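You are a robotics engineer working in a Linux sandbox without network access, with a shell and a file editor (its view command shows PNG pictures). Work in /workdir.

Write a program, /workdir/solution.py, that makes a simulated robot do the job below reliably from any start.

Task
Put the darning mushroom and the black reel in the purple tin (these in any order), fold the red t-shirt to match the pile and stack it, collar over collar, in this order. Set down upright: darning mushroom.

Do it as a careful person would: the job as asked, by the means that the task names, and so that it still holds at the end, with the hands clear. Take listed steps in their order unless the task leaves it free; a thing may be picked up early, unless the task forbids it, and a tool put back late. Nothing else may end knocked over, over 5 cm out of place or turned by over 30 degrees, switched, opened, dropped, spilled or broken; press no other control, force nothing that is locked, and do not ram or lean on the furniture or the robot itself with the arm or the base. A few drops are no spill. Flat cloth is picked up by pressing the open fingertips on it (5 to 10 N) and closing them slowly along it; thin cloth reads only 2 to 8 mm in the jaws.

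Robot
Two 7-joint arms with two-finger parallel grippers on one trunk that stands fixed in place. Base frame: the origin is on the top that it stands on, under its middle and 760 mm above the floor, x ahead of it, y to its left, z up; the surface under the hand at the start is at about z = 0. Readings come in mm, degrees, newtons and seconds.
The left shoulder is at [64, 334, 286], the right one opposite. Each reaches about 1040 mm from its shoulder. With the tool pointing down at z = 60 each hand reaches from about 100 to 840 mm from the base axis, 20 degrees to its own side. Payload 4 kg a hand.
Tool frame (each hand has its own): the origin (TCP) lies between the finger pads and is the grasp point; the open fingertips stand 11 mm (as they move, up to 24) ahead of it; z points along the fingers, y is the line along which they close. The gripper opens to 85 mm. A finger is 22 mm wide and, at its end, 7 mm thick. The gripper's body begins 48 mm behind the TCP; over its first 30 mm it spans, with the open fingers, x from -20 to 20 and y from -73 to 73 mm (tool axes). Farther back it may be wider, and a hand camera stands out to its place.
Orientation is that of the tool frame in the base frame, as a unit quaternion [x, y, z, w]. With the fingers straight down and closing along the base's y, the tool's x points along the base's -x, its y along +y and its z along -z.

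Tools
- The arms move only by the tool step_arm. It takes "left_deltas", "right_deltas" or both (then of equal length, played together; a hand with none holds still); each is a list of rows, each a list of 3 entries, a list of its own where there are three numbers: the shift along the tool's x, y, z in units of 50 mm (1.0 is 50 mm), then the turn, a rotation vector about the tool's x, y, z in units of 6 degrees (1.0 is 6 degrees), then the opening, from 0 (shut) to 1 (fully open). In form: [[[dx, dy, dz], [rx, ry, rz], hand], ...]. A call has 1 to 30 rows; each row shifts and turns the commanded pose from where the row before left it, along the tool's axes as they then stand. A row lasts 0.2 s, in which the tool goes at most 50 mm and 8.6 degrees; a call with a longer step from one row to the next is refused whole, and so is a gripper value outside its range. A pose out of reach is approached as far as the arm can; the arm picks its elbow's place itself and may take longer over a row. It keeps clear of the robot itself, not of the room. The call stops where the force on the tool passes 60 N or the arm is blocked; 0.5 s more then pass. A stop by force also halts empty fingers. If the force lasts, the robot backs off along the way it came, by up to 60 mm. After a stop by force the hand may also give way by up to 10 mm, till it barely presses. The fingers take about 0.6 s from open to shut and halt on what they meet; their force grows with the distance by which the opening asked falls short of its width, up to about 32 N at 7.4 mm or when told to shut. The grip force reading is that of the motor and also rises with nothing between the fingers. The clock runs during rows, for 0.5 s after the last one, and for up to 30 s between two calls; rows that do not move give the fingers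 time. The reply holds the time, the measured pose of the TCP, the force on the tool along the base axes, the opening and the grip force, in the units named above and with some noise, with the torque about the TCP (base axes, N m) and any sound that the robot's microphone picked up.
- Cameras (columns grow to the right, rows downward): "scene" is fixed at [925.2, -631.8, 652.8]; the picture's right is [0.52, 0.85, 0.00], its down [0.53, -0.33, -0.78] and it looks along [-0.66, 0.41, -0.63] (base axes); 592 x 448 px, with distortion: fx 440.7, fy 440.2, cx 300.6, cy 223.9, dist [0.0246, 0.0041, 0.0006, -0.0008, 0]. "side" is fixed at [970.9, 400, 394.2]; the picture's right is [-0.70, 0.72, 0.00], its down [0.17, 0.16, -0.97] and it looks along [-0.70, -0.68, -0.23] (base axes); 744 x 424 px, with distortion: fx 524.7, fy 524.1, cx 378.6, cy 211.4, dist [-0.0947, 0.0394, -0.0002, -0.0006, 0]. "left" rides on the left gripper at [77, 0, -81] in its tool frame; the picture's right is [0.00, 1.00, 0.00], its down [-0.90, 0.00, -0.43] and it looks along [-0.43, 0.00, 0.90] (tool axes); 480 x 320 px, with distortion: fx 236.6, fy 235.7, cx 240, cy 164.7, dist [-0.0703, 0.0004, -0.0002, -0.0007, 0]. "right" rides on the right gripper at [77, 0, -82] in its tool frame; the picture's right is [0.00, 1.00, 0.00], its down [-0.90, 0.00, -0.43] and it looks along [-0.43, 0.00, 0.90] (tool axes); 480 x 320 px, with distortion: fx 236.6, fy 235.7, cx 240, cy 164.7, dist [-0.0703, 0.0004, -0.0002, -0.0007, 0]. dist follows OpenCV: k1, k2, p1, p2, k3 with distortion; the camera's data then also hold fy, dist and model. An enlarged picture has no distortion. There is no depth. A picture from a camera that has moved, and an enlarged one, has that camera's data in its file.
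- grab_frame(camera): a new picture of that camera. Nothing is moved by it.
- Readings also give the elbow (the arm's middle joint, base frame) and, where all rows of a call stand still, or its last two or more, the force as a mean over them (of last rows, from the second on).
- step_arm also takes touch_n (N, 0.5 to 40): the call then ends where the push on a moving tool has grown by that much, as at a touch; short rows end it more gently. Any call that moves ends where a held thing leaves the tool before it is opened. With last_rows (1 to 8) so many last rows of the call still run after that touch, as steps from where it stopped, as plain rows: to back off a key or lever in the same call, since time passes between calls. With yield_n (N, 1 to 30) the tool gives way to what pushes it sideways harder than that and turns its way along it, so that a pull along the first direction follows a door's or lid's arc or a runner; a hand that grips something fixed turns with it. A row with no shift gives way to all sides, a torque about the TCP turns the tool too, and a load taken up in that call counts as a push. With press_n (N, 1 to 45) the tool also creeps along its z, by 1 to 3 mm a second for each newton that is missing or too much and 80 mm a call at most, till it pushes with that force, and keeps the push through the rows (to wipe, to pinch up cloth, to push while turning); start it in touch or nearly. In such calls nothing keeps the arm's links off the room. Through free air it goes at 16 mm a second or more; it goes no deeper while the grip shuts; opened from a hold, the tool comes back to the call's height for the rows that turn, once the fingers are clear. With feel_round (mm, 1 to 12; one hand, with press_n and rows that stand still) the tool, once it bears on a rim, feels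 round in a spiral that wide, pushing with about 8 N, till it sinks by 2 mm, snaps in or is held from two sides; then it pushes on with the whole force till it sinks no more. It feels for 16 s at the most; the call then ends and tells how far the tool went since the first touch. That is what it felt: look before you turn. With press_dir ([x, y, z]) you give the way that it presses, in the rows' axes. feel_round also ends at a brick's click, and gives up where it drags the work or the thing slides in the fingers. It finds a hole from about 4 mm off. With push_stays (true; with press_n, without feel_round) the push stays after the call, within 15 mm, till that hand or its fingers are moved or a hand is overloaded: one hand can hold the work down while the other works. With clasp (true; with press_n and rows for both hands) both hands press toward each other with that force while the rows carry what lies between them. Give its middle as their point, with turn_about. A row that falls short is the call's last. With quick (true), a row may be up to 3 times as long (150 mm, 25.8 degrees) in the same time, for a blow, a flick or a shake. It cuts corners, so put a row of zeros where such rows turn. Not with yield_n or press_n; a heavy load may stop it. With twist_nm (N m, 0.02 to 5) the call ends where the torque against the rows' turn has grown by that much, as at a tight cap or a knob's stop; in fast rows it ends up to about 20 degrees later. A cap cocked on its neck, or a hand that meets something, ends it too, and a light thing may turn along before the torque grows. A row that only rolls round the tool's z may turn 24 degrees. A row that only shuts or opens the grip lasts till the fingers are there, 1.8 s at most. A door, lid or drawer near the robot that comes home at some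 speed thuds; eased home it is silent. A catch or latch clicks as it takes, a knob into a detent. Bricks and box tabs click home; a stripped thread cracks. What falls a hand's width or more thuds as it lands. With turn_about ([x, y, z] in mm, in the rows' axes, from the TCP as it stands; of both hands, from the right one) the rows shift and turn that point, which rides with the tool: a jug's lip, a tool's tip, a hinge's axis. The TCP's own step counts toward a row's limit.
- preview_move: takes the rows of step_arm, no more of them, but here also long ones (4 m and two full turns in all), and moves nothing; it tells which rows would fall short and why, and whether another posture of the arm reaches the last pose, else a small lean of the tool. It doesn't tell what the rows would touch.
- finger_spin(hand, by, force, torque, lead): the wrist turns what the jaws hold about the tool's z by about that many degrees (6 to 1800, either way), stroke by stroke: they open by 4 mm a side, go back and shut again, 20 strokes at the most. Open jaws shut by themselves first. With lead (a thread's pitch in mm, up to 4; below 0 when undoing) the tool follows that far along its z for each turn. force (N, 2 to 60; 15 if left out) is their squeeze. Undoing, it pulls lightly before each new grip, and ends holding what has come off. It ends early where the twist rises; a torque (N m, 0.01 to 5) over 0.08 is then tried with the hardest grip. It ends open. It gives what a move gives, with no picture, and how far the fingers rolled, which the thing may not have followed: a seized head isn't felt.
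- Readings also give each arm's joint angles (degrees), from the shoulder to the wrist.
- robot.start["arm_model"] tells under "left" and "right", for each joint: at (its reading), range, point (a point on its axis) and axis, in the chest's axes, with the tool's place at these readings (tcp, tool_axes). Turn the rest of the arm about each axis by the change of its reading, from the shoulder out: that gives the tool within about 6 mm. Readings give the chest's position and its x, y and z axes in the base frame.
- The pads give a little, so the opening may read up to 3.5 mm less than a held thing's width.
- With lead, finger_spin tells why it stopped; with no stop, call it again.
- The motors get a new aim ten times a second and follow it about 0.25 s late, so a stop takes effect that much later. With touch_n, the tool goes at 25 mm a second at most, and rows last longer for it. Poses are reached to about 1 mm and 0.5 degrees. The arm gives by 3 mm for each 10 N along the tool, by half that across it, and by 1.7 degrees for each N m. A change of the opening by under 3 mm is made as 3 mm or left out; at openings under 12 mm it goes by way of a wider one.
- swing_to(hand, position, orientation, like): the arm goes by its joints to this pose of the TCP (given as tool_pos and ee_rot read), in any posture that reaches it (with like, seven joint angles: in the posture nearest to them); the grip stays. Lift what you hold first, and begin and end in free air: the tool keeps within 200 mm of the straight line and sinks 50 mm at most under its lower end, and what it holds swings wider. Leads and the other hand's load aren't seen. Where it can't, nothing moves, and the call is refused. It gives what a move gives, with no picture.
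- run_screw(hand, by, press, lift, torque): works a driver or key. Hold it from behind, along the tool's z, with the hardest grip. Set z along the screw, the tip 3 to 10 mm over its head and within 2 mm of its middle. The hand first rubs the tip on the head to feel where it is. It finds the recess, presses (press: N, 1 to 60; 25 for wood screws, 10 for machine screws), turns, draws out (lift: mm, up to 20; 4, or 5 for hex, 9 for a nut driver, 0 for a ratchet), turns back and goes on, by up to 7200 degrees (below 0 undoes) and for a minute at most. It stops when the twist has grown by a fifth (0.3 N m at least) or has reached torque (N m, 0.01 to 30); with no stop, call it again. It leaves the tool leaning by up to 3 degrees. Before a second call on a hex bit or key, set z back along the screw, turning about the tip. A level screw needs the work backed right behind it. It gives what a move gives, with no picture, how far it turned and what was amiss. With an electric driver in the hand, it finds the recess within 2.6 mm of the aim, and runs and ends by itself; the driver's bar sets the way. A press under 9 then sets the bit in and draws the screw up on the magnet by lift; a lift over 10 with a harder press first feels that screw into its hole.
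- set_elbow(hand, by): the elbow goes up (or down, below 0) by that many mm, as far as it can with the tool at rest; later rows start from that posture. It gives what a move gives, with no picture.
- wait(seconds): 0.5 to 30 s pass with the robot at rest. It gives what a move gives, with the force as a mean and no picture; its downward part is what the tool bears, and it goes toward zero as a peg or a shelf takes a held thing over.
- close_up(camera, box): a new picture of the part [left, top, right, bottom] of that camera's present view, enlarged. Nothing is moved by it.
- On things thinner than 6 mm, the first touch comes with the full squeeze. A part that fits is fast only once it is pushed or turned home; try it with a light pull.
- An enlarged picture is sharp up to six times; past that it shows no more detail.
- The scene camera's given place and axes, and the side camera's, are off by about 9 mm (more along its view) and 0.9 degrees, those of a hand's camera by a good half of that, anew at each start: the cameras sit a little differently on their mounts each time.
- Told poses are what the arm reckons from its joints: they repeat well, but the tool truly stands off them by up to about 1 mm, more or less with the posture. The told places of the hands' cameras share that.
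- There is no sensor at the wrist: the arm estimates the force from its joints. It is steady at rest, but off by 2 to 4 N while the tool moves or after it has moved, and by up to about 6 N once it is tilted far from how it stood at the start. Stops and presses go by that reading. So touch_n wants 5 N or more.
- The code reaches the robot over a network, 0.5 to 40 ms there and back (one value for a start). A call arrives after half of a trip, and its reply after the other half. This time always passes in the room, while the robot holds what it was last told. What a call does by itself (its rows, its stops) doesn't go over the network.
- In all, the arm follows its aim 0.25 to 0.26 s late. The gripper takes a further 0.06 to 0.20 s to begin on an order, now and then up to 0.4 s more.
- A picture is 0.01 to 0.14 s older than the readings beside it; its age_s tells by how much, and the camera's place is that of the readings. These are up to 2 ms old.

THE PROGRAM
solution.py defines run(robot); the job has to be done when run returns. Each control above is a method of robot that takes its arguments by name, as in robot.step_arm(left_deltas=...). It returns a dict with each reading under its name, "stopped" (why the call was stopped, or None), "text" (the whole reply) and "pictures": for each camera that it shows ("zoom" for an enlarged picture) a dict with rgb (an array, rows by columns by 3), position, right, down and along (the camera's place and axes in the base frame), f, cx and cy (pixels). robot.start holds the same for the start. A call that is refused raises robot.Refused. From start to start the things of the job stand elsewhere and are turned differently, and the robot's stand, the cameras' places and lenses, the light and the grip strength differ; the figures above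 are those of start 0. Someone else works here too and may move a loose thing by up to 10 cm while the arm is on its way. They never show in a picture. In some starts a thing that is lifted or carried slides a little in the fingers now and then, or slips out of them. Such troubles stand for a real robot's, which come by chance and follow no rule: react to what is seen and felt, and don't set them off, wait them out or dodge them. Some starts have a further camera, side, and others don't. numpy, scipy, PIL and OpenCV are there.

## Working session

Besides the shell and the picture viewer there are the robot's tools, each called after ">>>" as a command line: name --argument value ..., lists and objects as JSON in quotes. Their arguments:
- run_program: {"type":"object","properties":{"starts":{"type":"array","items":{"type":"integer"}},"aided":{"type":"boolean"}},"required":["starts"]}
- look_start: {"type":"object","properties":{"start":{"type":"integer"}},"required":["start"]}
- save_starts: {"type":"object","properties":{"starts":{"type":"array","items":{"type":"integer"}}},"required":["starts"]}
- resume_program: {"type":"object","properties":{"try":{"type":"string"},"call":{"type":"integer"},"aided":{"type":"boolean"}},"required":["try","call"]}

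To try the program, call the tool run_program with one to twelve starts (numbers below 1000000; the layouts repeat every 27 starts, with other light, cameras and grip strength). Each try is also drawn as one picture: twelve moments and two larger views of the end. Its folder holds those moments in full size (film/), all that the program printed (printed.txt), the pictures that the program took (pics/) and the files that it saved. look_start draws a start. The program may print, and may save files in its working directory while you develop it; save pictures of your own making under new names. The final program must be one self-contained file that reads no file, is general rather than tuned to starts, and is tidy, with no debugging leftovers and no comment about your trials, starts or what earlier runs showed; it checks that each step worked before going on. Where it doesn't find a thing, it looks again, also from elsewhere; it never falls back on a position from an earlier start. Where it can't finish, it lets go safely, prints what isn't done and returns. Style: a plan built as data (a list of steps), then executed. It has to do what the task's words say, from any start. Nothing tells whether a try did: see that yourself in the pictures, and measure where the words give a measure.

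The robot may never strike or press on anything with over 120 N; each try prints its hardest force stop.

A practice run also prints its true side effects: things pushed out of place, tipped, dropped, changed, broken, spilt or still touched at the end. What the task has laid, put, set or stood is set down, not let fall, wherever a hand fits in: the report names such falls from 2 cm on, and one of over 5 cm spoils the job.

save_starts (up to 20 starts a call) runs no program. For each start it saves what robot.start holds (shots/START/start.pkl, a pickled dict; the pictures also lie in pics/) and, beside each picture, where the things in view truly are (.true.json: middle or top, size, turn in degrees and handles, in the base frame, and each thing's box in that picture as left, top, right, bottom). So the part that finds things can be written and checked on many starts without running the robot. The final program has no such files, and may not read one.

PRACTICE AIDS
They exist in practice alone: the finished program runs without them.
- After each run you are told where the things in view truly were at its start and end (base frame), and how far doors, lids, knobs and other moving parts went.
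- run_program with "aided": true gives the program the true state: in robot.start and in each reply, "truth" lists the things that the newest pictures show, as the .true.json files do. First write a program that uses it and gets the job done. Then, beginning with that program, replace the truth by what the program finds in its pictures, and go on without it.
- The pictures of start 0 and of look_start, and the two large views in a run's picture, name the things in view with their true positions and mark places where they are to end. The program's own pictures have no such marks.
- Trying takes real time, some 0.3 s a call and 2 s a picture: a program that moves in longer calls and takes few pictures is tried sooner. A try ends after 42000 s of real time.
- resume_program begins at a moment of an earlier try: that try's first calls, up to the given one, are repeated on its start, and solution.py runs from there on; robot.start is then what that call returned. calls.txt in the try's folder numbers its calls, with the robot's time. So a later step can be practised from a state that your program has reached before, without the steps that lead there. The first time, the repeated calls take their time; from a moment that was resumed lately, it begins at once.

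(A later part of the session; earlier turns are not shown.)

```bash
cd /workdir; cat src/e_tin* src/f_desk*; cat dev/hooks.py; cat dev/story.py dev/looks.py dev/pics.py; ls; ls dev
```

```text
# ---------------------------------------------------------------- the tin

BOARD_TOP, TIN_FLOOR, TIN_RIM, TIN_SIZE = 9.0, 13.0, 45.0, np.array([150.0, 100.0])
MATCH, SLOT, HOVER = 0.58, 31.0, 47.0
MUSHROOM_PROFILE = ((0, 26), (6, 27), (15, 10), (64, 11))
REEL_RINGS = ((0, 2, 4, 5, 6.5, 9.5, 11.5, 12.5), (-0.7, -0.55, 0.9, 0.6, -0.3, -0.3, 0.8, 0.85))


def find_mushroom(view, near, radius, base):
    """Its place, by the outline that it has in this view when it stands, and the match from 0 to 1."""
    sheet, patch, place = Sheet(near, radius + 70, 1.5), Sheet((0, 0), 120, 1.5), near
    rgb, seen = view.from_above(sheet, base)
    evidence = opened(is_pale_wood(rgb) & seen, 3).astype(np.float32)
    for reach in (radius, 15):
        eye = view.position - np.r_[place, base]
        rims = [(ring(np.zeros(2), r, 16) * eye[2] - eye[:2] * h) / (eye[2] - h) for h, r in MUSHROOM_PROFILE]
        solid = np.any([patch.fill(convex_hull(np.r_[a, b])) for a, b in zip(rims, rims[1:])], 0)
        around = between(patch.distance(solid), 4, 15)
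        score = cv2.filter2D(evidence, -1, (solid / solid.sum() - 2 * around / around.sum()).astype(np.float32))
        score[norm(sheet.points - place) > reach] = -1
        place = sheet.points[score > score.max() - 0.02].mean(0)
    return place, score.max()


def find_reel(view, near, radius, base):
    """Its place, by the light and dark rings on its top, and the match from 0 to 1."""
    sheet, radii = Sheet(near, radius + 15, 0.75), norm(Sheet((0, 0), 12.75, 0.75).points)
    rgb, seen = view.from_above(sheet, base + 40)
    light, (warm, yellow, _) = np.log(rgb.sum(-1) + 9), tints(rgb)
    weights = (radii < 12.5) / np.maximum(radii, 2)
    weights /= weights.sum()
    rings = np.interp(radii, *REEL_RINGS)
    rings -= (weights * rings).sum()

    def mean(image, factor=1.0):
        return cv2.filter2D(image.astype(np.float32), -1, (weights * factor).astype(np.float32))

    score = mean(light, rings) / np.sqrt((mean(light ** 2) - mean(light) ** 2 + 0.01) * (weights * rings ** 2).sum())
    score[(norm(sheet.points - near) > radius) | (mean(seen) < 0.6) | (mean(np.hypot(warm, yellow)) > 0.35)] = 0
    return sheet.points.reshape(-1, 2)[score.argmax()], score.max()


@dataclass(frozen=True)
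class Thing:
    """A round thing that stands upright; its profile lists (height, radius) from the foot up."""
    name: str
    find: object
    profile: tuple
    grip_height: float
    grip_width: float


MUSHROOM = Thing("darning mushroom", find_mushroom, MUSHROOM_PROFILE, 50, 21)
REEL = Thing("black reel", find_reel, ((0, 13), (40, 13)), 33, 25)


class Tin:
    """Puts things into the purple tin."""

    def __init__(self, eyes):
        self.eyes, self.arms, self.planner = eyes, eyes.arms, eyes.planner
        self.frame = Frame(eyes.search(is_purple, TIN_RIM, TIN_SIZE.prod()), np.array([1.0, 0.0]))
        self.places = {}

    def level(self, place):
        return TIN_FLOOR if (np.abs(self.frame.local(place)) < TIN_SIZE / 2 - 8).all() else BOARD_TOP

    def track(self, view):
        """Fits the tin's rim to a view that may show only a part of it; tells whether it shows enough."""
        sheet = Sheet(self.frame.origin, 220, 2.0)
        rgb, seen = view.from_above(sheet, TIN_RIM)
        purple = is_purple(rgb) & seen
        if sheet.area(purple) < 0.09 * TIN_SIZE.prod():
            return False
        outside = seen & ~ndimage.binary_fill_holes(purple) & ~is_pale_wood(rgb)
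        evidence, patch, fits = (purple - 0.5 * outside).astype(np.float32), Sheet((0, 0), 120, 2.0), []
        eye = view.position - np.r_[self.frame.origin, BOARD_TOP]
        for angle in heading(self.frame.axis) + np.arange(-90, 90, 3):
            rim = corners_of(Frame(np.zeros(2), toward(angle)), *TIN_SIZE)
            foot = 0.96 * rim + (eye[:2] - rim) * (TIN_RIM - BOARD_TOP) / eye[2]
            solid = patch.fill(convex_hull(np.r_[rim, foot]))
            score = cv2.filter2D(evidence, -1, solid.astype(np.float32))
            score -= 3 * norm(sheet.points - self.frame.origin).clip(0, 60)
            fits.append((score.max(), Frame(sheet.points[score > score.max() - 3].mean(0), toward(angle))))
        before, stowed = self.frame, list(filter(self.is_stowed, self.places))
        self.frame = max(fits, key=lambda fit: fit[0])[1]
        if norm(self.frame.origin - before.origin) > 15:
            self.places.update({thing: self.frame.at(*before.local(self.places[thing])) for thing in stowed})
        return True

    def locate(self, thing, view, near, radius):
        """Notes the thing's place if this view shows it standing; tells whether it does."""
        place, match = thing.find(view, near, radius, self.level(near))
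        if match > MATCH:
            self.places[thing] = thing.find(view, place, 15, self.level(place))[0]
        return match > MATCH

    def look_closely(self, thing, hand, view, others=()):
        """Enlarges the likeliest part of a view, and then the other parts, till one shows the thing."""
        spots = [thing.find(view, self.frame.origin, 290, BOARD_TOP)[0], *others]
        return any(self.locate(thing, self.eyes.close_up(hand, view, at_level(ring(spot, 100), BOARD_TOP)), spot, 150)
                   for spot in spots)

    def look_for(self, thing):
        """Finds the tin and a thing in or around it, from above and then from other sides."""
        for shift in np.r_[np.zeros((1, 2)), ring(np.zeros(2), 150, 4)]:
            centre = (self.places.get(thing, self.frame.origin) + self.frame.origin) / 2 + shift
            hand, view = self.eyes.overlook(at_level(ring(centre, 180), BOARD_TOP), (420, 480))
            if not self.track(view):
                self.frame = Frame(self.eyes.search(is_purple, TIN_RIM, TIN_SIZE.prod()), self.frame.axis)
            elif self.look_closely(thing, hand, view, ring(self.frame.origin, 140, 5)):
                self.look_closely(REEL if thing == MUSHROOM else MUSHROOM, hand, view)
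                return
        raise Trouble(f"the {thing.name} is not to be seen standing")

    def target(self, thing):
        """The half of the tin that is farther from the other thing, be that inside or still outside."""
        others = [place for other, place in self.places.items() if other != thing] or [self.frame.at(SLOT)]
        return max((self.frame.at(way * SLOT) for way in (1, -1)), key=lambda half: norm(half - others[0]))

    def obstacles(self, thing):
        """The place, radius and top of each part of the rim and of the other thing."""
        rim = corners_of(self.frame, *TIN_SIZE)
        obstacles = [(a + share * (b - a), 4, TIN_RIM) for a, b in zip(rim, np.roll(rim, 1, 0))
                     for share in np.arange(0, 1, 0.1)]
        return obstacles + [(spot, radius, self.level(spot) + height) for other, spot in self.places.items()
                            for height, radius in other.profile[1:] if other != thing]

    def grasp_options(self, hand, thing, place, base, yaw, leans):
        """Costs of holding the thing there with the hand leaning about its closing line, and the aim."""
        tilts = leans[:, None] * toward(yaw)
        axes = tool_axes(yaw, tilts)
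        centre = np.r_[place, base + thing.grip_height]
        aim = Aim(centre + FINGERTIP * axes[..., 2], yaw, thing.grip_width + 28, tilts=tilts)
        half = aim.gap / 2
        fingers = centre + np.array([(x, side * y, z) for x in (-13, 13) for side in (1, -1) for y, z in (
            (half + 7, 22), (half + 12, 0), (half + 24, -20), (66, -45), (73, -70))]) @ axes.transpose(0, 2, 1)
        room = np.min([np.hypot((norm(fingers[..., :2] - spot) - radius).clip(0), (fingers[..., 2] - top).clip(0))
                       for spot, radius, top in self.obstacles(thing)], (0, 2))
        raised = replace(aim, point=aim.point + [0, 0, 70])
        return (np.maximum(self.planner.options(hand, aim)[2], self.planner.options(hand, raised)[2])
                + over(14 - room, 6)), aim

    def plan(self, thing, hands):
        """The hand and its poses for taking the thing and for setting it down, with the same lean."""
        leans, best = np.arange(-48.0, 49, 6), None
        place, target = self.places[thing], self.target(thing)
        for hand in hands:
            yaws = self.planner.bearing(hand, place) + np.arange(-150, 151, 15)
            picks = [self.grasp_options(hand, thing, place, self.level(place), yaw, leans) for yaw in yaws]
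            puts = [self.grasp_options(hand, thing, target, TIN_FLOOR, yaw, leans) for yaw in yaws]
            for (pick_cost, pick), (put_cost, put) in itertools.product(picks, puts):
                cost = (pick_cost + put_cost + abs(put.yaw - pick.yaw) / 120
                        + abs(pick.yaw - self.arms.pose[hand][YAW]) / 300)
                if best is None or cost.min() < best[0]:
                    best = cost.min(), hand, *(aim.pose(aim.tilts, cost.argmin()) for aim in (pick, put))
        if best[0] > 4 * FEASIBLE:
            raise Trouble(f"no hand can get at the {thing.name}")
        return best[1:]

    def approach(self, thing):
        """Hovers just over the thing until a last look finds it under the fingers."""
        for _ in range(3):
            planned = self.places[thing]
            hand, pick, put = self.plan(thing, HANDS)
            self.arms.travel({hand: moved(pick, up=HOVER)}, later=[{hand: pick}, {hand: put}])
            if not self.locate(thing, self.eyes.view(hand), planned, 70):
                break
            if norm(self.places[thing] - planned) < 18:
                return hand, moved(pick, self.places[thing] - planned), put
        raise Trouble(f"the {thing.name} is not where it was seen")

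    def check_hold(self, hand, thing):
        if abs(self.arms.gap(hand) - thing.grip_width) > 8:
            raise Trouble(f"the {thing.name} is not in the fingers")

    def is_stowed(self, thing):
        return thing in self.places and self.level(self.places[thing]) == TIN_FLOOR

    def pick_up(self, thing, hand, pick):
        arms = self.arms
        arms.move({hand: moved(pick, up=HOVER)}, {hand: moved(pick, up=12)}, {hand: pick}, step=25)
        if abs(arms.gap(hand) - pick[GAP]) > 3 or norm(arms.force(hand)) > 15:
            arms.shift([hand], up=HOVER + 20)
            raise Trouble(f"a finger has met the {thing.name}")
        arms.shift([hand], gap=thing.grip_width + 6)
        arms.shift([hand], gap=0)
        self.check_hold(hand, thing)

    def retrack(self, hand, higher):
        """Finds the tin again from the carrying hand, if need be from a higher pose."""
        if not self.track(self.eyes.view(hand)):
            self.arms.carry([{hand: higher}])
            if not self.track(self.eyes.view(hand)):
                raise Trouble("the tin is out of sight")

    def set_down(self, thing, hand, put):
        """Carries the held thing low over what is in its way and stands it in the tin, wherever that now is."""
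        arms, target = self.arms, self.target(thing)
        way = np.linspace(self.places[thing], target, 30)
        tops = [top for spot, radius, top in self.obstacles(thing) if norm(way - spot).min() < radius + 36]
        clear = max(tops + [TIN_RIM]) + 13 - TIN_FLOOR
        arms.move({hand: moved(arms.pose[hand], up=clear + 4)}, {hand: moved(put, up=clear)}, step=22)
        touches = []
        for inward in (0.0, 0.25, 0.5):
            self.check_hold(hand, thing)
            self.retrack(hand, moved(put, up=clear + 130))
            place = moved(put, self.target(thing) + inward * (self.frame.origin - self.target(thing)) - target)
            arms.move({hand: moved(place, up=clear)}, step=15)
            arms.move({hand: moved(place, up=-14)}, step=3, touch_n=5)
            touches.append(arms.pose[hand][2] - put[2])
            if touches[-1] < 7 or len(touches) == 3 or len(touches) == 2 and np.ptp(touches) < 2.5:
                break
            arms.move({hand: moved(place, up=clear)}, step=22)
        arms.shift([hand], gap=thing.grip_width + 14, rows=3)
        arms.shift([hand], up=90, step=25)

    def stow(self, thing):
        self.look_for(thing)
        if not self.is_stowed(thing):
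            hand, pick, put = self.approach(thing)
            self.pick_up(thing, hand, pick)
            self.set_down(thing, hand, moved(put, gap=0))
            if not self.locate(thing, self.eyes.view(hand), self.target(thing), 40):
                self.look_for(thing)
        if not self.is_stowed(thing):
            raise Trouble(f"the {thing.name} is not seen standing in the tin")


# ---------------------------------------------------------------- the desk

PILE_TOP, PILE_EDGE, PILE_RIM, PILE_AREA = 51.0, 42.0, 8.0, 40000.0
WORK_DEPTH, TALL_HEIGHT = 595.0, 220.0


class Desk:
    """The pile, with its axis from collar to bottom edge, and the free part of the table beside it."""

    def __init__(self, eyes, tin):
        self.eyes, self.tin = eyes, tin
        self.pile = self.pile_size = None
        self.shirt_place = eyes.search(is_red, 20, 0.2 * SHIRT_AREA)
        views = [self.find_pile(ring(eyes.search(is_yellow, PILE_TOP, PILE_AREA), 160))]
        across = self.pile.local(self.shirt_place)[1]
        for along in (-40, -290):
            strip = corners_of(Frame(self.pile.at(along, across), self.pile.axis), 330, 660)
            views.append(eyes.overlook(at_level(strip, 0), (520, 600))[1])
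        self.sheet = Sheet(self.pile.at(-150, across), 800, 4.0)
        free = self.free_ground(views)
        self.clearances = self.sheet.distance(~free & (self.overhang(self.sheet.points) < -10))
        self.places = self.sheet.points[::6, ::6][free[::6, ::6]]

    def find_pile(self, expected):
        hand, view, sheet, mask = self.eyes.inspect(is_yellow, PILE_EDGE, PILE_AREA, expected)
        frame, size = rectangle(sheet, opened(mask, 3))
        if not 0.75 < size.prod() / PILE_AREA < 1.3:
            raise Trouble("the pile is not seen clearly")
        close = self.eyes.close_up(hand, view, at_level(corners_of(frame, *size + 30), PILE_TOP))
        ends = [neckline(close, Frame(frame.at(way * (size[0] / 2 - 14)), way * frame.axis), PILE_TOP, is_yellow)
                for way in (1, -1)]
        self.pile, self.pile_size = Frame(frame.origin, frame.axis * np.sign(ends[1] - ends[0])), size + PILE_RIM
        return view

    def overhang(self, points):
        """How far points lie beyond the table, which is trusted only as far out as the pile's board reaches."""
        return dot(points - self.pile.origin, self.pile.axis) - (self.pile_size[0] / 2 + 26)

    def free_ground(self, views):
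        sheet = self.sheet
        wood, plain, shirt = (np.zeros(sheet.points.shape[:2], bool) for _ in range(3))
        for view in views:
            rgb, seen = view.from_above(sheet, 0)
            for mask, match in zip((wood, plain, shirt), (*table_tops(rgb), is_red(rgb))):
                mask |= match & seen
        shirt = sheet.distance(largest(opened(shirt, 2))) < 25
        blocked = sheet.fill(corners_of(self.pile, *self.pile_size + 30)) | (self.overhang(sheet.points) > 0)
        blocked |= sheet.distance(sheet.fill(corners_of(self.tin.frame, *TIN_SIZE))) < 28
        for centre, radius, _ in self.eyes.planner.columns:
            blocked |= norm(sheet.points - centre) < radius + 5
        plain = largest(opened(closed(plain, 1) & ~blocked, 3) | shirt)
        free = closed(opened(wood, 1) | plain, 3) & ~blocked
        labels = ndimage.label(~free)[0]
        specks = (np.bincount(labels.ravel()) * sheet.step ** 2 < 700)[labels]
        return largest(opened(free | specks, 12))

    def heights(self, points):
        """How high the things at these places may be; at the back of the desk they may be tall."""
        clearance, at_back = self.sheet.read(self.clearances, points), self.overhang(points) < -WORK_DEPTH
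        return np.where(at_back & (clearance < 75), TALL_HEIGHT, CLUTTER_HEIGHT * (clearance < 25))

    def level(self, point):
        return PILE_TOP * (np.abs(self.pile.local(point)) < self.pile_size / 2 + 5).all()

    def crowding(self, points, overhang=0.0):
        """A cost for cloth at these places."""
        return over(24 - self.sheet.read(self.clearances, points), 14) + over(self.overhang(points) - overhang, 12)




# ================================================================ development hooks
import builtins, pickle, time, traceback
MOCK = globals().get("MOCK", False)
DEV = dict(n=0, tag="start", job=None, truth=None, t0=time.time(), time=0)
np.set_printoptions(precision=0, suppress=True, linewidth=250)
def log(*a):
    with open("log.txt", "a") as f: builtins.print(*a, file=f)
def ints(v): return np.rint(np.asarray(v, float)).astype(int).tolist()
def print(*a): log("##", *a); builtins.print(*a)
class Spy:
    def __init__(s, robot): s.r = robot; s.start = robot.start; s.Refused = robot.Refused
    def report(s, r, hands, what, t, goals):
        DEV["time"] = r["time"]; parts = []
        for h in hands:
            parts.append(f"{h[0]} {ints(DEV['job'].arms.measured(h, 0)[:6])} F{ints(r[h + '_ft_force'])} g{r[h + '_finger_gap']} j{ints(r[h + '_joint angles'])}".replace(", ", " "))
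        log(f"  . {DEV['tag']} t={r['time']} {what} [{time.time() - t:.0f}s]", " | ".join(parts), goals)
        for l in r["text"].split("\n"):
            if l and not l.startswith(("left_", "right_", "time", "chest")) and "joints allow" not in l: log("  !", l[:260])
    def step_arm(s, **kw):
        if time.time() - DEV["t0"] > DEV.get("limit", 14000): raise RuntimeError("dev time limit")
        t = time.time(); r = s.r.step_arm(**kw); DEV["job"].arms.reply = r
        s.report(r, [h for h in HANDS if h + "_deltas" in kw], f"n{len(kw.get('left_deltas') or kw.get('right_deltas'))}", t, "")
        return r
    def swing_to(s, **kw):
        t = time.time()
        try: r = s.r.swing_to(**kw)
        except s.Refused as e: log("  ! swing refused", kw["hand"], ints(kw["position"]), ints(kw["like"]), str(e)[:200]); raise
        DEV["job"].arms.reply = r; s.report(r, [kw["hand"]], "swing", t, "like" + str(ints(kw["like"])).replace(", ", " "))
        return r
    def preview_move(s, **kw):
        try: r = s.r.preview_move(**kw)
        except s.Refused as e: log("  ! preview refused", str(e)[:200]); raise
        log("  PREVIEW", len(kw.get('left_deltas') or kw.get('right_deltas')), r["text"][:420].replace("\n", " / ")); return r
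    def keep(s, r, key, name):
        p = dict(r["pictures"][key]); p["truth"] = r.get("truth"); p["time"] = DEV["time"]
        cam = name.lstrip("z"); p["gains"] = DEV["job"].eyes.gains[cam]; p["offset"] = np.array(DEV["job"].eyes.offsets.get(cam, np.zeros(3)))
        if DEV["job"]: p["pose"] = {h: moved(DEV["job"].arms.now(h), gap=DEV["job"].arms.gap(h)) for h in HANDS}
        DEV["file"] = f"p{DEV['n']:03d}_{DEV['tag']}_{name}.pkl"
        pickle.dump(p, open(DEV["file"], "wb")); DEV["n"] += 1
        for t in r.get("truth") or []:
            if "centre" in t or "own_corners" in t: DEV.setdefault("things", {})[t["name"]] = t
        return r
    def grab_frame(s, camera): return s.keep(s.r.grab_frame(camera=camera), camera, camera)
    def close_up(s, camera, box): return s.keep(s.r.close_up(camera=camera, box=box), "zoom", "z" + camera)
def snap(*cams):
    for c in cams:
        if c in DEV["spy"].start["pictures"] and not MOCK: DEV["spy"].grab_frame(c)
def hook(cls, name, tag=None, before=None, after=None):
    f = getattr(cls, name)
    def g(*a, **k):
        old = DEV["tag"]; DEV["tag"] = tag or old; t = time.process_time()
        try:
            if before: before(*a, **k)
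            r = f(*a, **k); DEV["cpu"] = time.process_time() - t
            if after: after(r, *a, **k)
            return r
        except Trouble as e:
            if tag: log("  trouble in", name, e)
            raise
        finally: DEV["tag"] = old
    setattr(cls, name, g)
def true(name): return DEV.get("things", {}).get(name, {})
def shirt_truth():
    t = true("red t-shirt")
    return np.array(t["own_corners"] + [t["neck"]], float) if t else None
def true_face():
    C = shirt_truth()
    if C is None: return 0
    cross = lambda a, b, c: (b[0] - a[0]) * (c[1] - a[1]) - (b[1] - a[1]) * (c[0] - a[0])
    return int(np.sign(sum(cross(C[0], C[i], C[i + 1]) for i in (1, 2)) + cross(C[2], C[4], C[3]))) * (1 if MOCK else FACE_SIGN)
FACE_SIGN = -1
def note(**kw): pickle.dump(kw, open(DEV["file"][:-4] + ".note", "wb"))
def after_look(c, shirt, *a):
    C = shirt_truth(); note(outline=c.outline)
    log(f"LOOK {DEV['file']} t={DEV['time']} wall={time.time() - DEV['t0']:.0f} spread {c.spread:.2f} truth", None if C is None else ints(C), true("red t-shirt").get("lies_open"), true("red t-shirt").get("top_z"))
hook(Job, "__init__", after=lambda r, job, robot: DEV.update(job=job))
def after_desk(r, d, eyes, tin):
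    log("DESK", ints(d.pile.origin), ints(heading(d.pile.axis)), ints(d.pile_size), "true", true("folded yellow t-shirt").get("centre"), true("folded yellow t-shirt").get("yaw"), "places", len(d.places))
    pickle.dump(dict(corner=d.sheet.corner, clear=d.clearances.astype("f2"), pile=(d.pile.origin, d.pile.axis), size=d.pile_size, places=d.places), open("desk.note", "wb"))
hook(Desk, "__init__", "desk", after=after_desk)
hook(Desk, "find_pile", "pile")
hook(Tin, "look_for", "things")
hook(Tin, "approach", "approach")
hook(Tin, "stow", "stow")
hook(Tin, "track", after=lambda r, tin, v: log("TIN", DEV["file"], ints(tin.frame.origin), ints(heading(tin.frame.axis)), "true", true("purple tin").get("centre"), true("purple tin").get("yaw")))
hook(Tin, "locate", after=lambda r, tin, t, v, near, radius: log("FIND", DEV["file"], t.name, r, ints(tin.places.get(t, [0, 0])), round(float(t.find(v, tin.places[t], 15, tin.level(tin.places[t]))[1]), 2) if r else "", "true", true(t.name).get("centre"), true(t.name).get("tilt")))
hook(Shirt, "look", "look", after=after_look)
hook(Eyes, "calibrate", "cal", after=lambda r, e: log("CAL", {h: ints(o) for h, o in e.offsets.items()}))
hook(Cloth, "recognise", after=lambda r, c: log("LIE", r[0] and (LIES.index(r[0]), ints(r[1].origin), ints(heading(r[1].axis)), round(float(c.fit(r[0])[0]), 1), list(c.corners(*r)))))
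def after_verdict(r, s, c, f):
    e = PATTERN_SHEET.read(LIES[0].errors, f.local(c.outline))
    log("VERDICT", r, f"rough {c.roughness(f):.2f} (mean {e.mean():.1f} p96 {np.percentile(e, 96):.0f} ridges {c.ridges():.2f}) side {s.placer.side_cost(f):.1f} end {s.placer.end_cost(f):.1f} least {s.placer.least_cost:.1f}")
hook(Spreader, "can_be_folded", after=after_verdict)
_neckline = neckline
def neckline(view, nape, z, colour):
    r = _neckline(view, nape, z, colour); log("NECK", DEV["file"], round(float(r), 3), "true face", true_face() if colour is is_red else "")
    if colour is is_red: note(nape=(nape.origin, nape.axis), z=z, face=true_face())
    if MOCK: return float(true_face() == -1) if colour is is_red else float(nape.axis @ MOCK_COLLAR > 0)
    return r
hook(Shirt, "shows_front", "face")
def before_folded(s, c, length): log("FOLDED", ints(length), ints(c.extent(s.frame)), "pile", ints(c.extent(s.desk.pile)), "area", ints(c.sheet.area(c.mask) / 100), "ridges", round(float(c.ridges()), 2))
hook(Shirt, "folded", before=before_folded, after=lambda r, s, c, length: log("   ->", ints(s.frame.origin), ints(heading(s.frame.axis)), ints(c.extent(s.frame)), "fill", round(float(c.sheet.area(c.mask) / np.ptp(c.extent(s.frame), axis=0).prod()), 2)))
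hook(Shirt, "stack", after=lambda r, s: (s.shows_front(Frame(s.frame.at(s.folded(s.look(PILE_TOP + 10), 229)[1] - NECK[0]), s.frame.axis), PILE_TOP + 12)))
hook(Placer, "__init__", after=lambda r, p, *a: log("PLACER cpu", round(DEV["cpu"], 1), "least", round(float(p.least_cost), 1)))
hook(Placer, "end_cost", "rate")
hook(ClothHands, "choose", after=lambda m, *a: DEV["tag"] != "rate" and log("CHOSE", m and f"cost {m.cost:.1f} span {m.span:.0f} " + " ".join(f"{h} {ints(o.spot)} in {ints(heading(o.inward))} -> {ints(m.path[-1][h][:3])}" for h, o in m.holds.items()) + f" stroke {ints(heading(m.stroke))}", f"cpu {DEV['cpu']:.1f}"))
hook(ClothHands, "correction", after=lambda r, s, hand, hold, cloth: (note(spot=hold.spot + r, inward=hold.inward, outline=cloth.outline + r), log("CORR", DEV["file"], ints(r))))
hook(ClothHands, "pinch", "pinch", before=lambda s, holds, poses, c: log("PINCH", {h: (o.layers, o.least_gap) for h, o in holds.items()}), after=lambda r, s, holds, poses, c: snap(*holds))
hook(ClothHands, "stretch", "stretch", after=lambda r, s, span: log("STRETCH", ints(span), "->", ints(r)))
hook(ClothHands, "perform", "carry")
hook(ClothHands, "get_ready", "ready", after=lambda r, *a: r or log("NOT READY"))
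hook(ClothHands, "let_go", "letgo", before=lambda s, hands, stroke: snap("scene", *hands), after=lambda r, s, hands, stroke: snap(*hands))
hook(Job, "let_go", "recover", before=lambda job: snap("scene", "side"))
for _n in ("drags", "relayings"): hook(Spreader, _n, before=lambda *a, _n=_n: log("TRY", _n))
for _n in ("fold_side", "fold_hem", "stack"): hook(Shirt, _n, before=lambda s, *a, _n=_n: log("STEP", _n, *a))
_run = run
def run(robot):
    DEV["spy"] = Spy(robot)
    if "setup" in globals(): setup(robot)
    try: _run(DEV["spy"])
    except Exception: log(traceback.format_exc()); builtins.print(traceback.format_exc()[-600:])
    DEV["tag"] = "end"; snap("scene", "side"); log("END t", DEV["time"], "wall", round(time.time() - DEV["t0"]))
# story.py RUN [starts]: one line per start
import sys,re,glob
for f in sorted(glob.glob(f'/workdir/runs/{sys.argv[1]}_start*/log.txt'),key=lambda r:int(r.split('start')[1].split('/')[0])):
    s=f.split('start')[1].split('/')[0]
    if len(sys.argv)>2 and s not in sys.argv[2].split(','): continue
    out=[]
    for l in open(f):
        if l.startswith('LOOK'): out.append('|'+str(int(l.split()[1][1:4].strip('_'))))
        elif l.startswith('LIE') and 'None' not in l[:9]: out.append('L'+l[5:7].strip(','))
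        elif l.startswith('NECK') and re.search(r'true face -?1',l): v=float(l.split()[2]); t=int(l.split()[-1]); out.append(('F' if v>.06 else 'B')+('' if (v>.06)==(t==-1) else '!'))
        elif l.startswith('VERDICT'): w=l.split(); out.append(('OK' if 'True' in w[1] else 'no')+f"(r{w[3]},e{l.split('end ')[1].split()[0]})")
        elif l.startswith('CHOSE cost'): out.append('c'+str(round(float(l.split()[2])))+('' if 'left' in l and 'right' in l else 's'))
        elif l.startswith('CHOSE None'): pass
        elif l.startswith('NOT READY'): out.append('x')
        elif l.startswith('STEP'): out.append('<'+''.join(l.split()[1:]).replace('fold_','')+'>')
        elif l.startswith('##'): out.append('#'+l.split(': ')[-1].strip()[-22:].replace(' ','_'))
    print(s+':',' '.join(out).replace('| ','|'))
# looks.py RUN -> builds dev/looks_RUN.pkl: list of dict(start,file,rgb,mask,truth,centre)
import sys; sys.path.insert(0,'/workdir/dev')
from S import *
def truth(v):
    for t in v.p.get('truth') or []:
        if t['name']=='red t-shirt' and 'own_corners' in t: return np.array(t['own_corners']+[t['neck']],float)
def load(run):
    fn=f'/workdir/dev/looks_{run}.pkl'
    if os.path.exists(fn): return pickle.load(open(fn,'rb'))
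    L=[]
    for r in sorted(glob.glob(f'/workdir/runs/{run}_start*'),key=lambda r:int(r.split('start')[1])):
        last=None
        for n in sorted(glob.glob(r+'/p*_look_*.note')):
            o=pickle.load(open(n,'rb'))['outline']; v=view(n[:-5]+'.pkl'); T=truth(v)
            if T is None or (last is not None and np.abs(T-last).max()<6): continue
            last=T; c=(o.min(0)+o.max(0))/2; sh=S.Sheet(c,440,2.); m,_=S.silhouette([v],sh,5,S.is_red)
            L.append(dict(start=int(r.split('start')[1]),n=int(os.path.basename(n)[1:4]),file=n[:-5]+'.pkl',rgb=v.from_above(sh,5)[0].clip(0,255).astype('u1'),mask=m,truth=T,centre=c))
    pickle.dump(L,open(fn,'wb')); return L
def tile(d,px=150,half=330,draw=None,text=''):
    a=int((440-half)/2); im=d['rgb'][a:-a,a:-a].astype('f4'); im=im*(110/max(np.median(im[d['mask'][a:-a,a:-a]][:,0]),30))
    im=np.ascontiguousarray(cv2.resize(im,(px,px),interpolation=cv2.INTER_AREA).clip(0,255).astype('u1'))
    P=lambda p:np.rint(((np.asarray(p)[...,:2]-d['centre']+half)*px/(2*half))[...,::-1]).astype('i4')
    if draw: draw(im,P)
    for p,col in zip(d['truth'],[(0,255,0),(0,160,0),(0,255,255),(60,120,255),(255,255,255)]): cv2.circle(im,tuple(P(p).tolist()),2,col,-1)
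    return label(im,f"{d['start']}/{d['n']} {text}",10)
if __name__=='__main__':
    L=load(sys.argv[1]); print(len(L)); st=[int(s) for s in sys.argv[2].split(',')] if len(sys.argv)>2 else None
    show([tile(d) for d in L if st is None or d['start'] in st],13,.8)
# pics.py RUN start:n,n,... [start:n..] : raw pictures side by side (480x320 each)
import sys; sys.path.insert(0,'/workdir/dev')
from S import *
ims=[]; W=int(os.environ.get('W',400)); H=W*2//3
for a in sys.argv[2:]:
    s,ns=a.split(':')
    for n in ns.split(','):
        f=glob.glob(f'/workdir/runs/{sys.argv[1]}_start{s}/p{int(n):03d}_*.pkl')[0]; p=pickle.load(open(f,'rb')); im=p['rgb'].astype('f4')
        if 'scene' in f and os.environ.get('CROP'):
            l,t,w=map(int,os.environ['CROP'].split(',')); im=im[t:t+w*2//3,l:l+w]
        im=im*min(3,120/np.percentile(im,75))
        ims.append(label(cv2.resize(im,(W,H),interpolation=cv2.INTER_AREA if im.shape[1]>W else cv2.INTER_CUBIC).clip(0,255).astype('u1'),s+' '+os.path.basename(f)[:-4]))
show(ims,int(os.environ.get('C',4)),.8)
__pycache__
build.sh
dev
mock
pics
runs
shots
solution.py
src
start0
view
S.py
classes.py
common.py
e1.py
e2.py
e3.py
e4.py
e5.py
e6.py
ed.py
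elb.py
hooks.py
kin.py
lib0.py
lib1.py
looks.py
looks_011.pkl
looks_015.pkl
looks_016.pkl
mock.py
mock0.py
mont.py
o.py
offsets.pkl
pics.py
pinches.py
see.py
sheet.py
short.py
story.py
t.py
t_col.py
t_map.py
t_place.py
t_rec.py
t_see.py
tl.py
top.py
```

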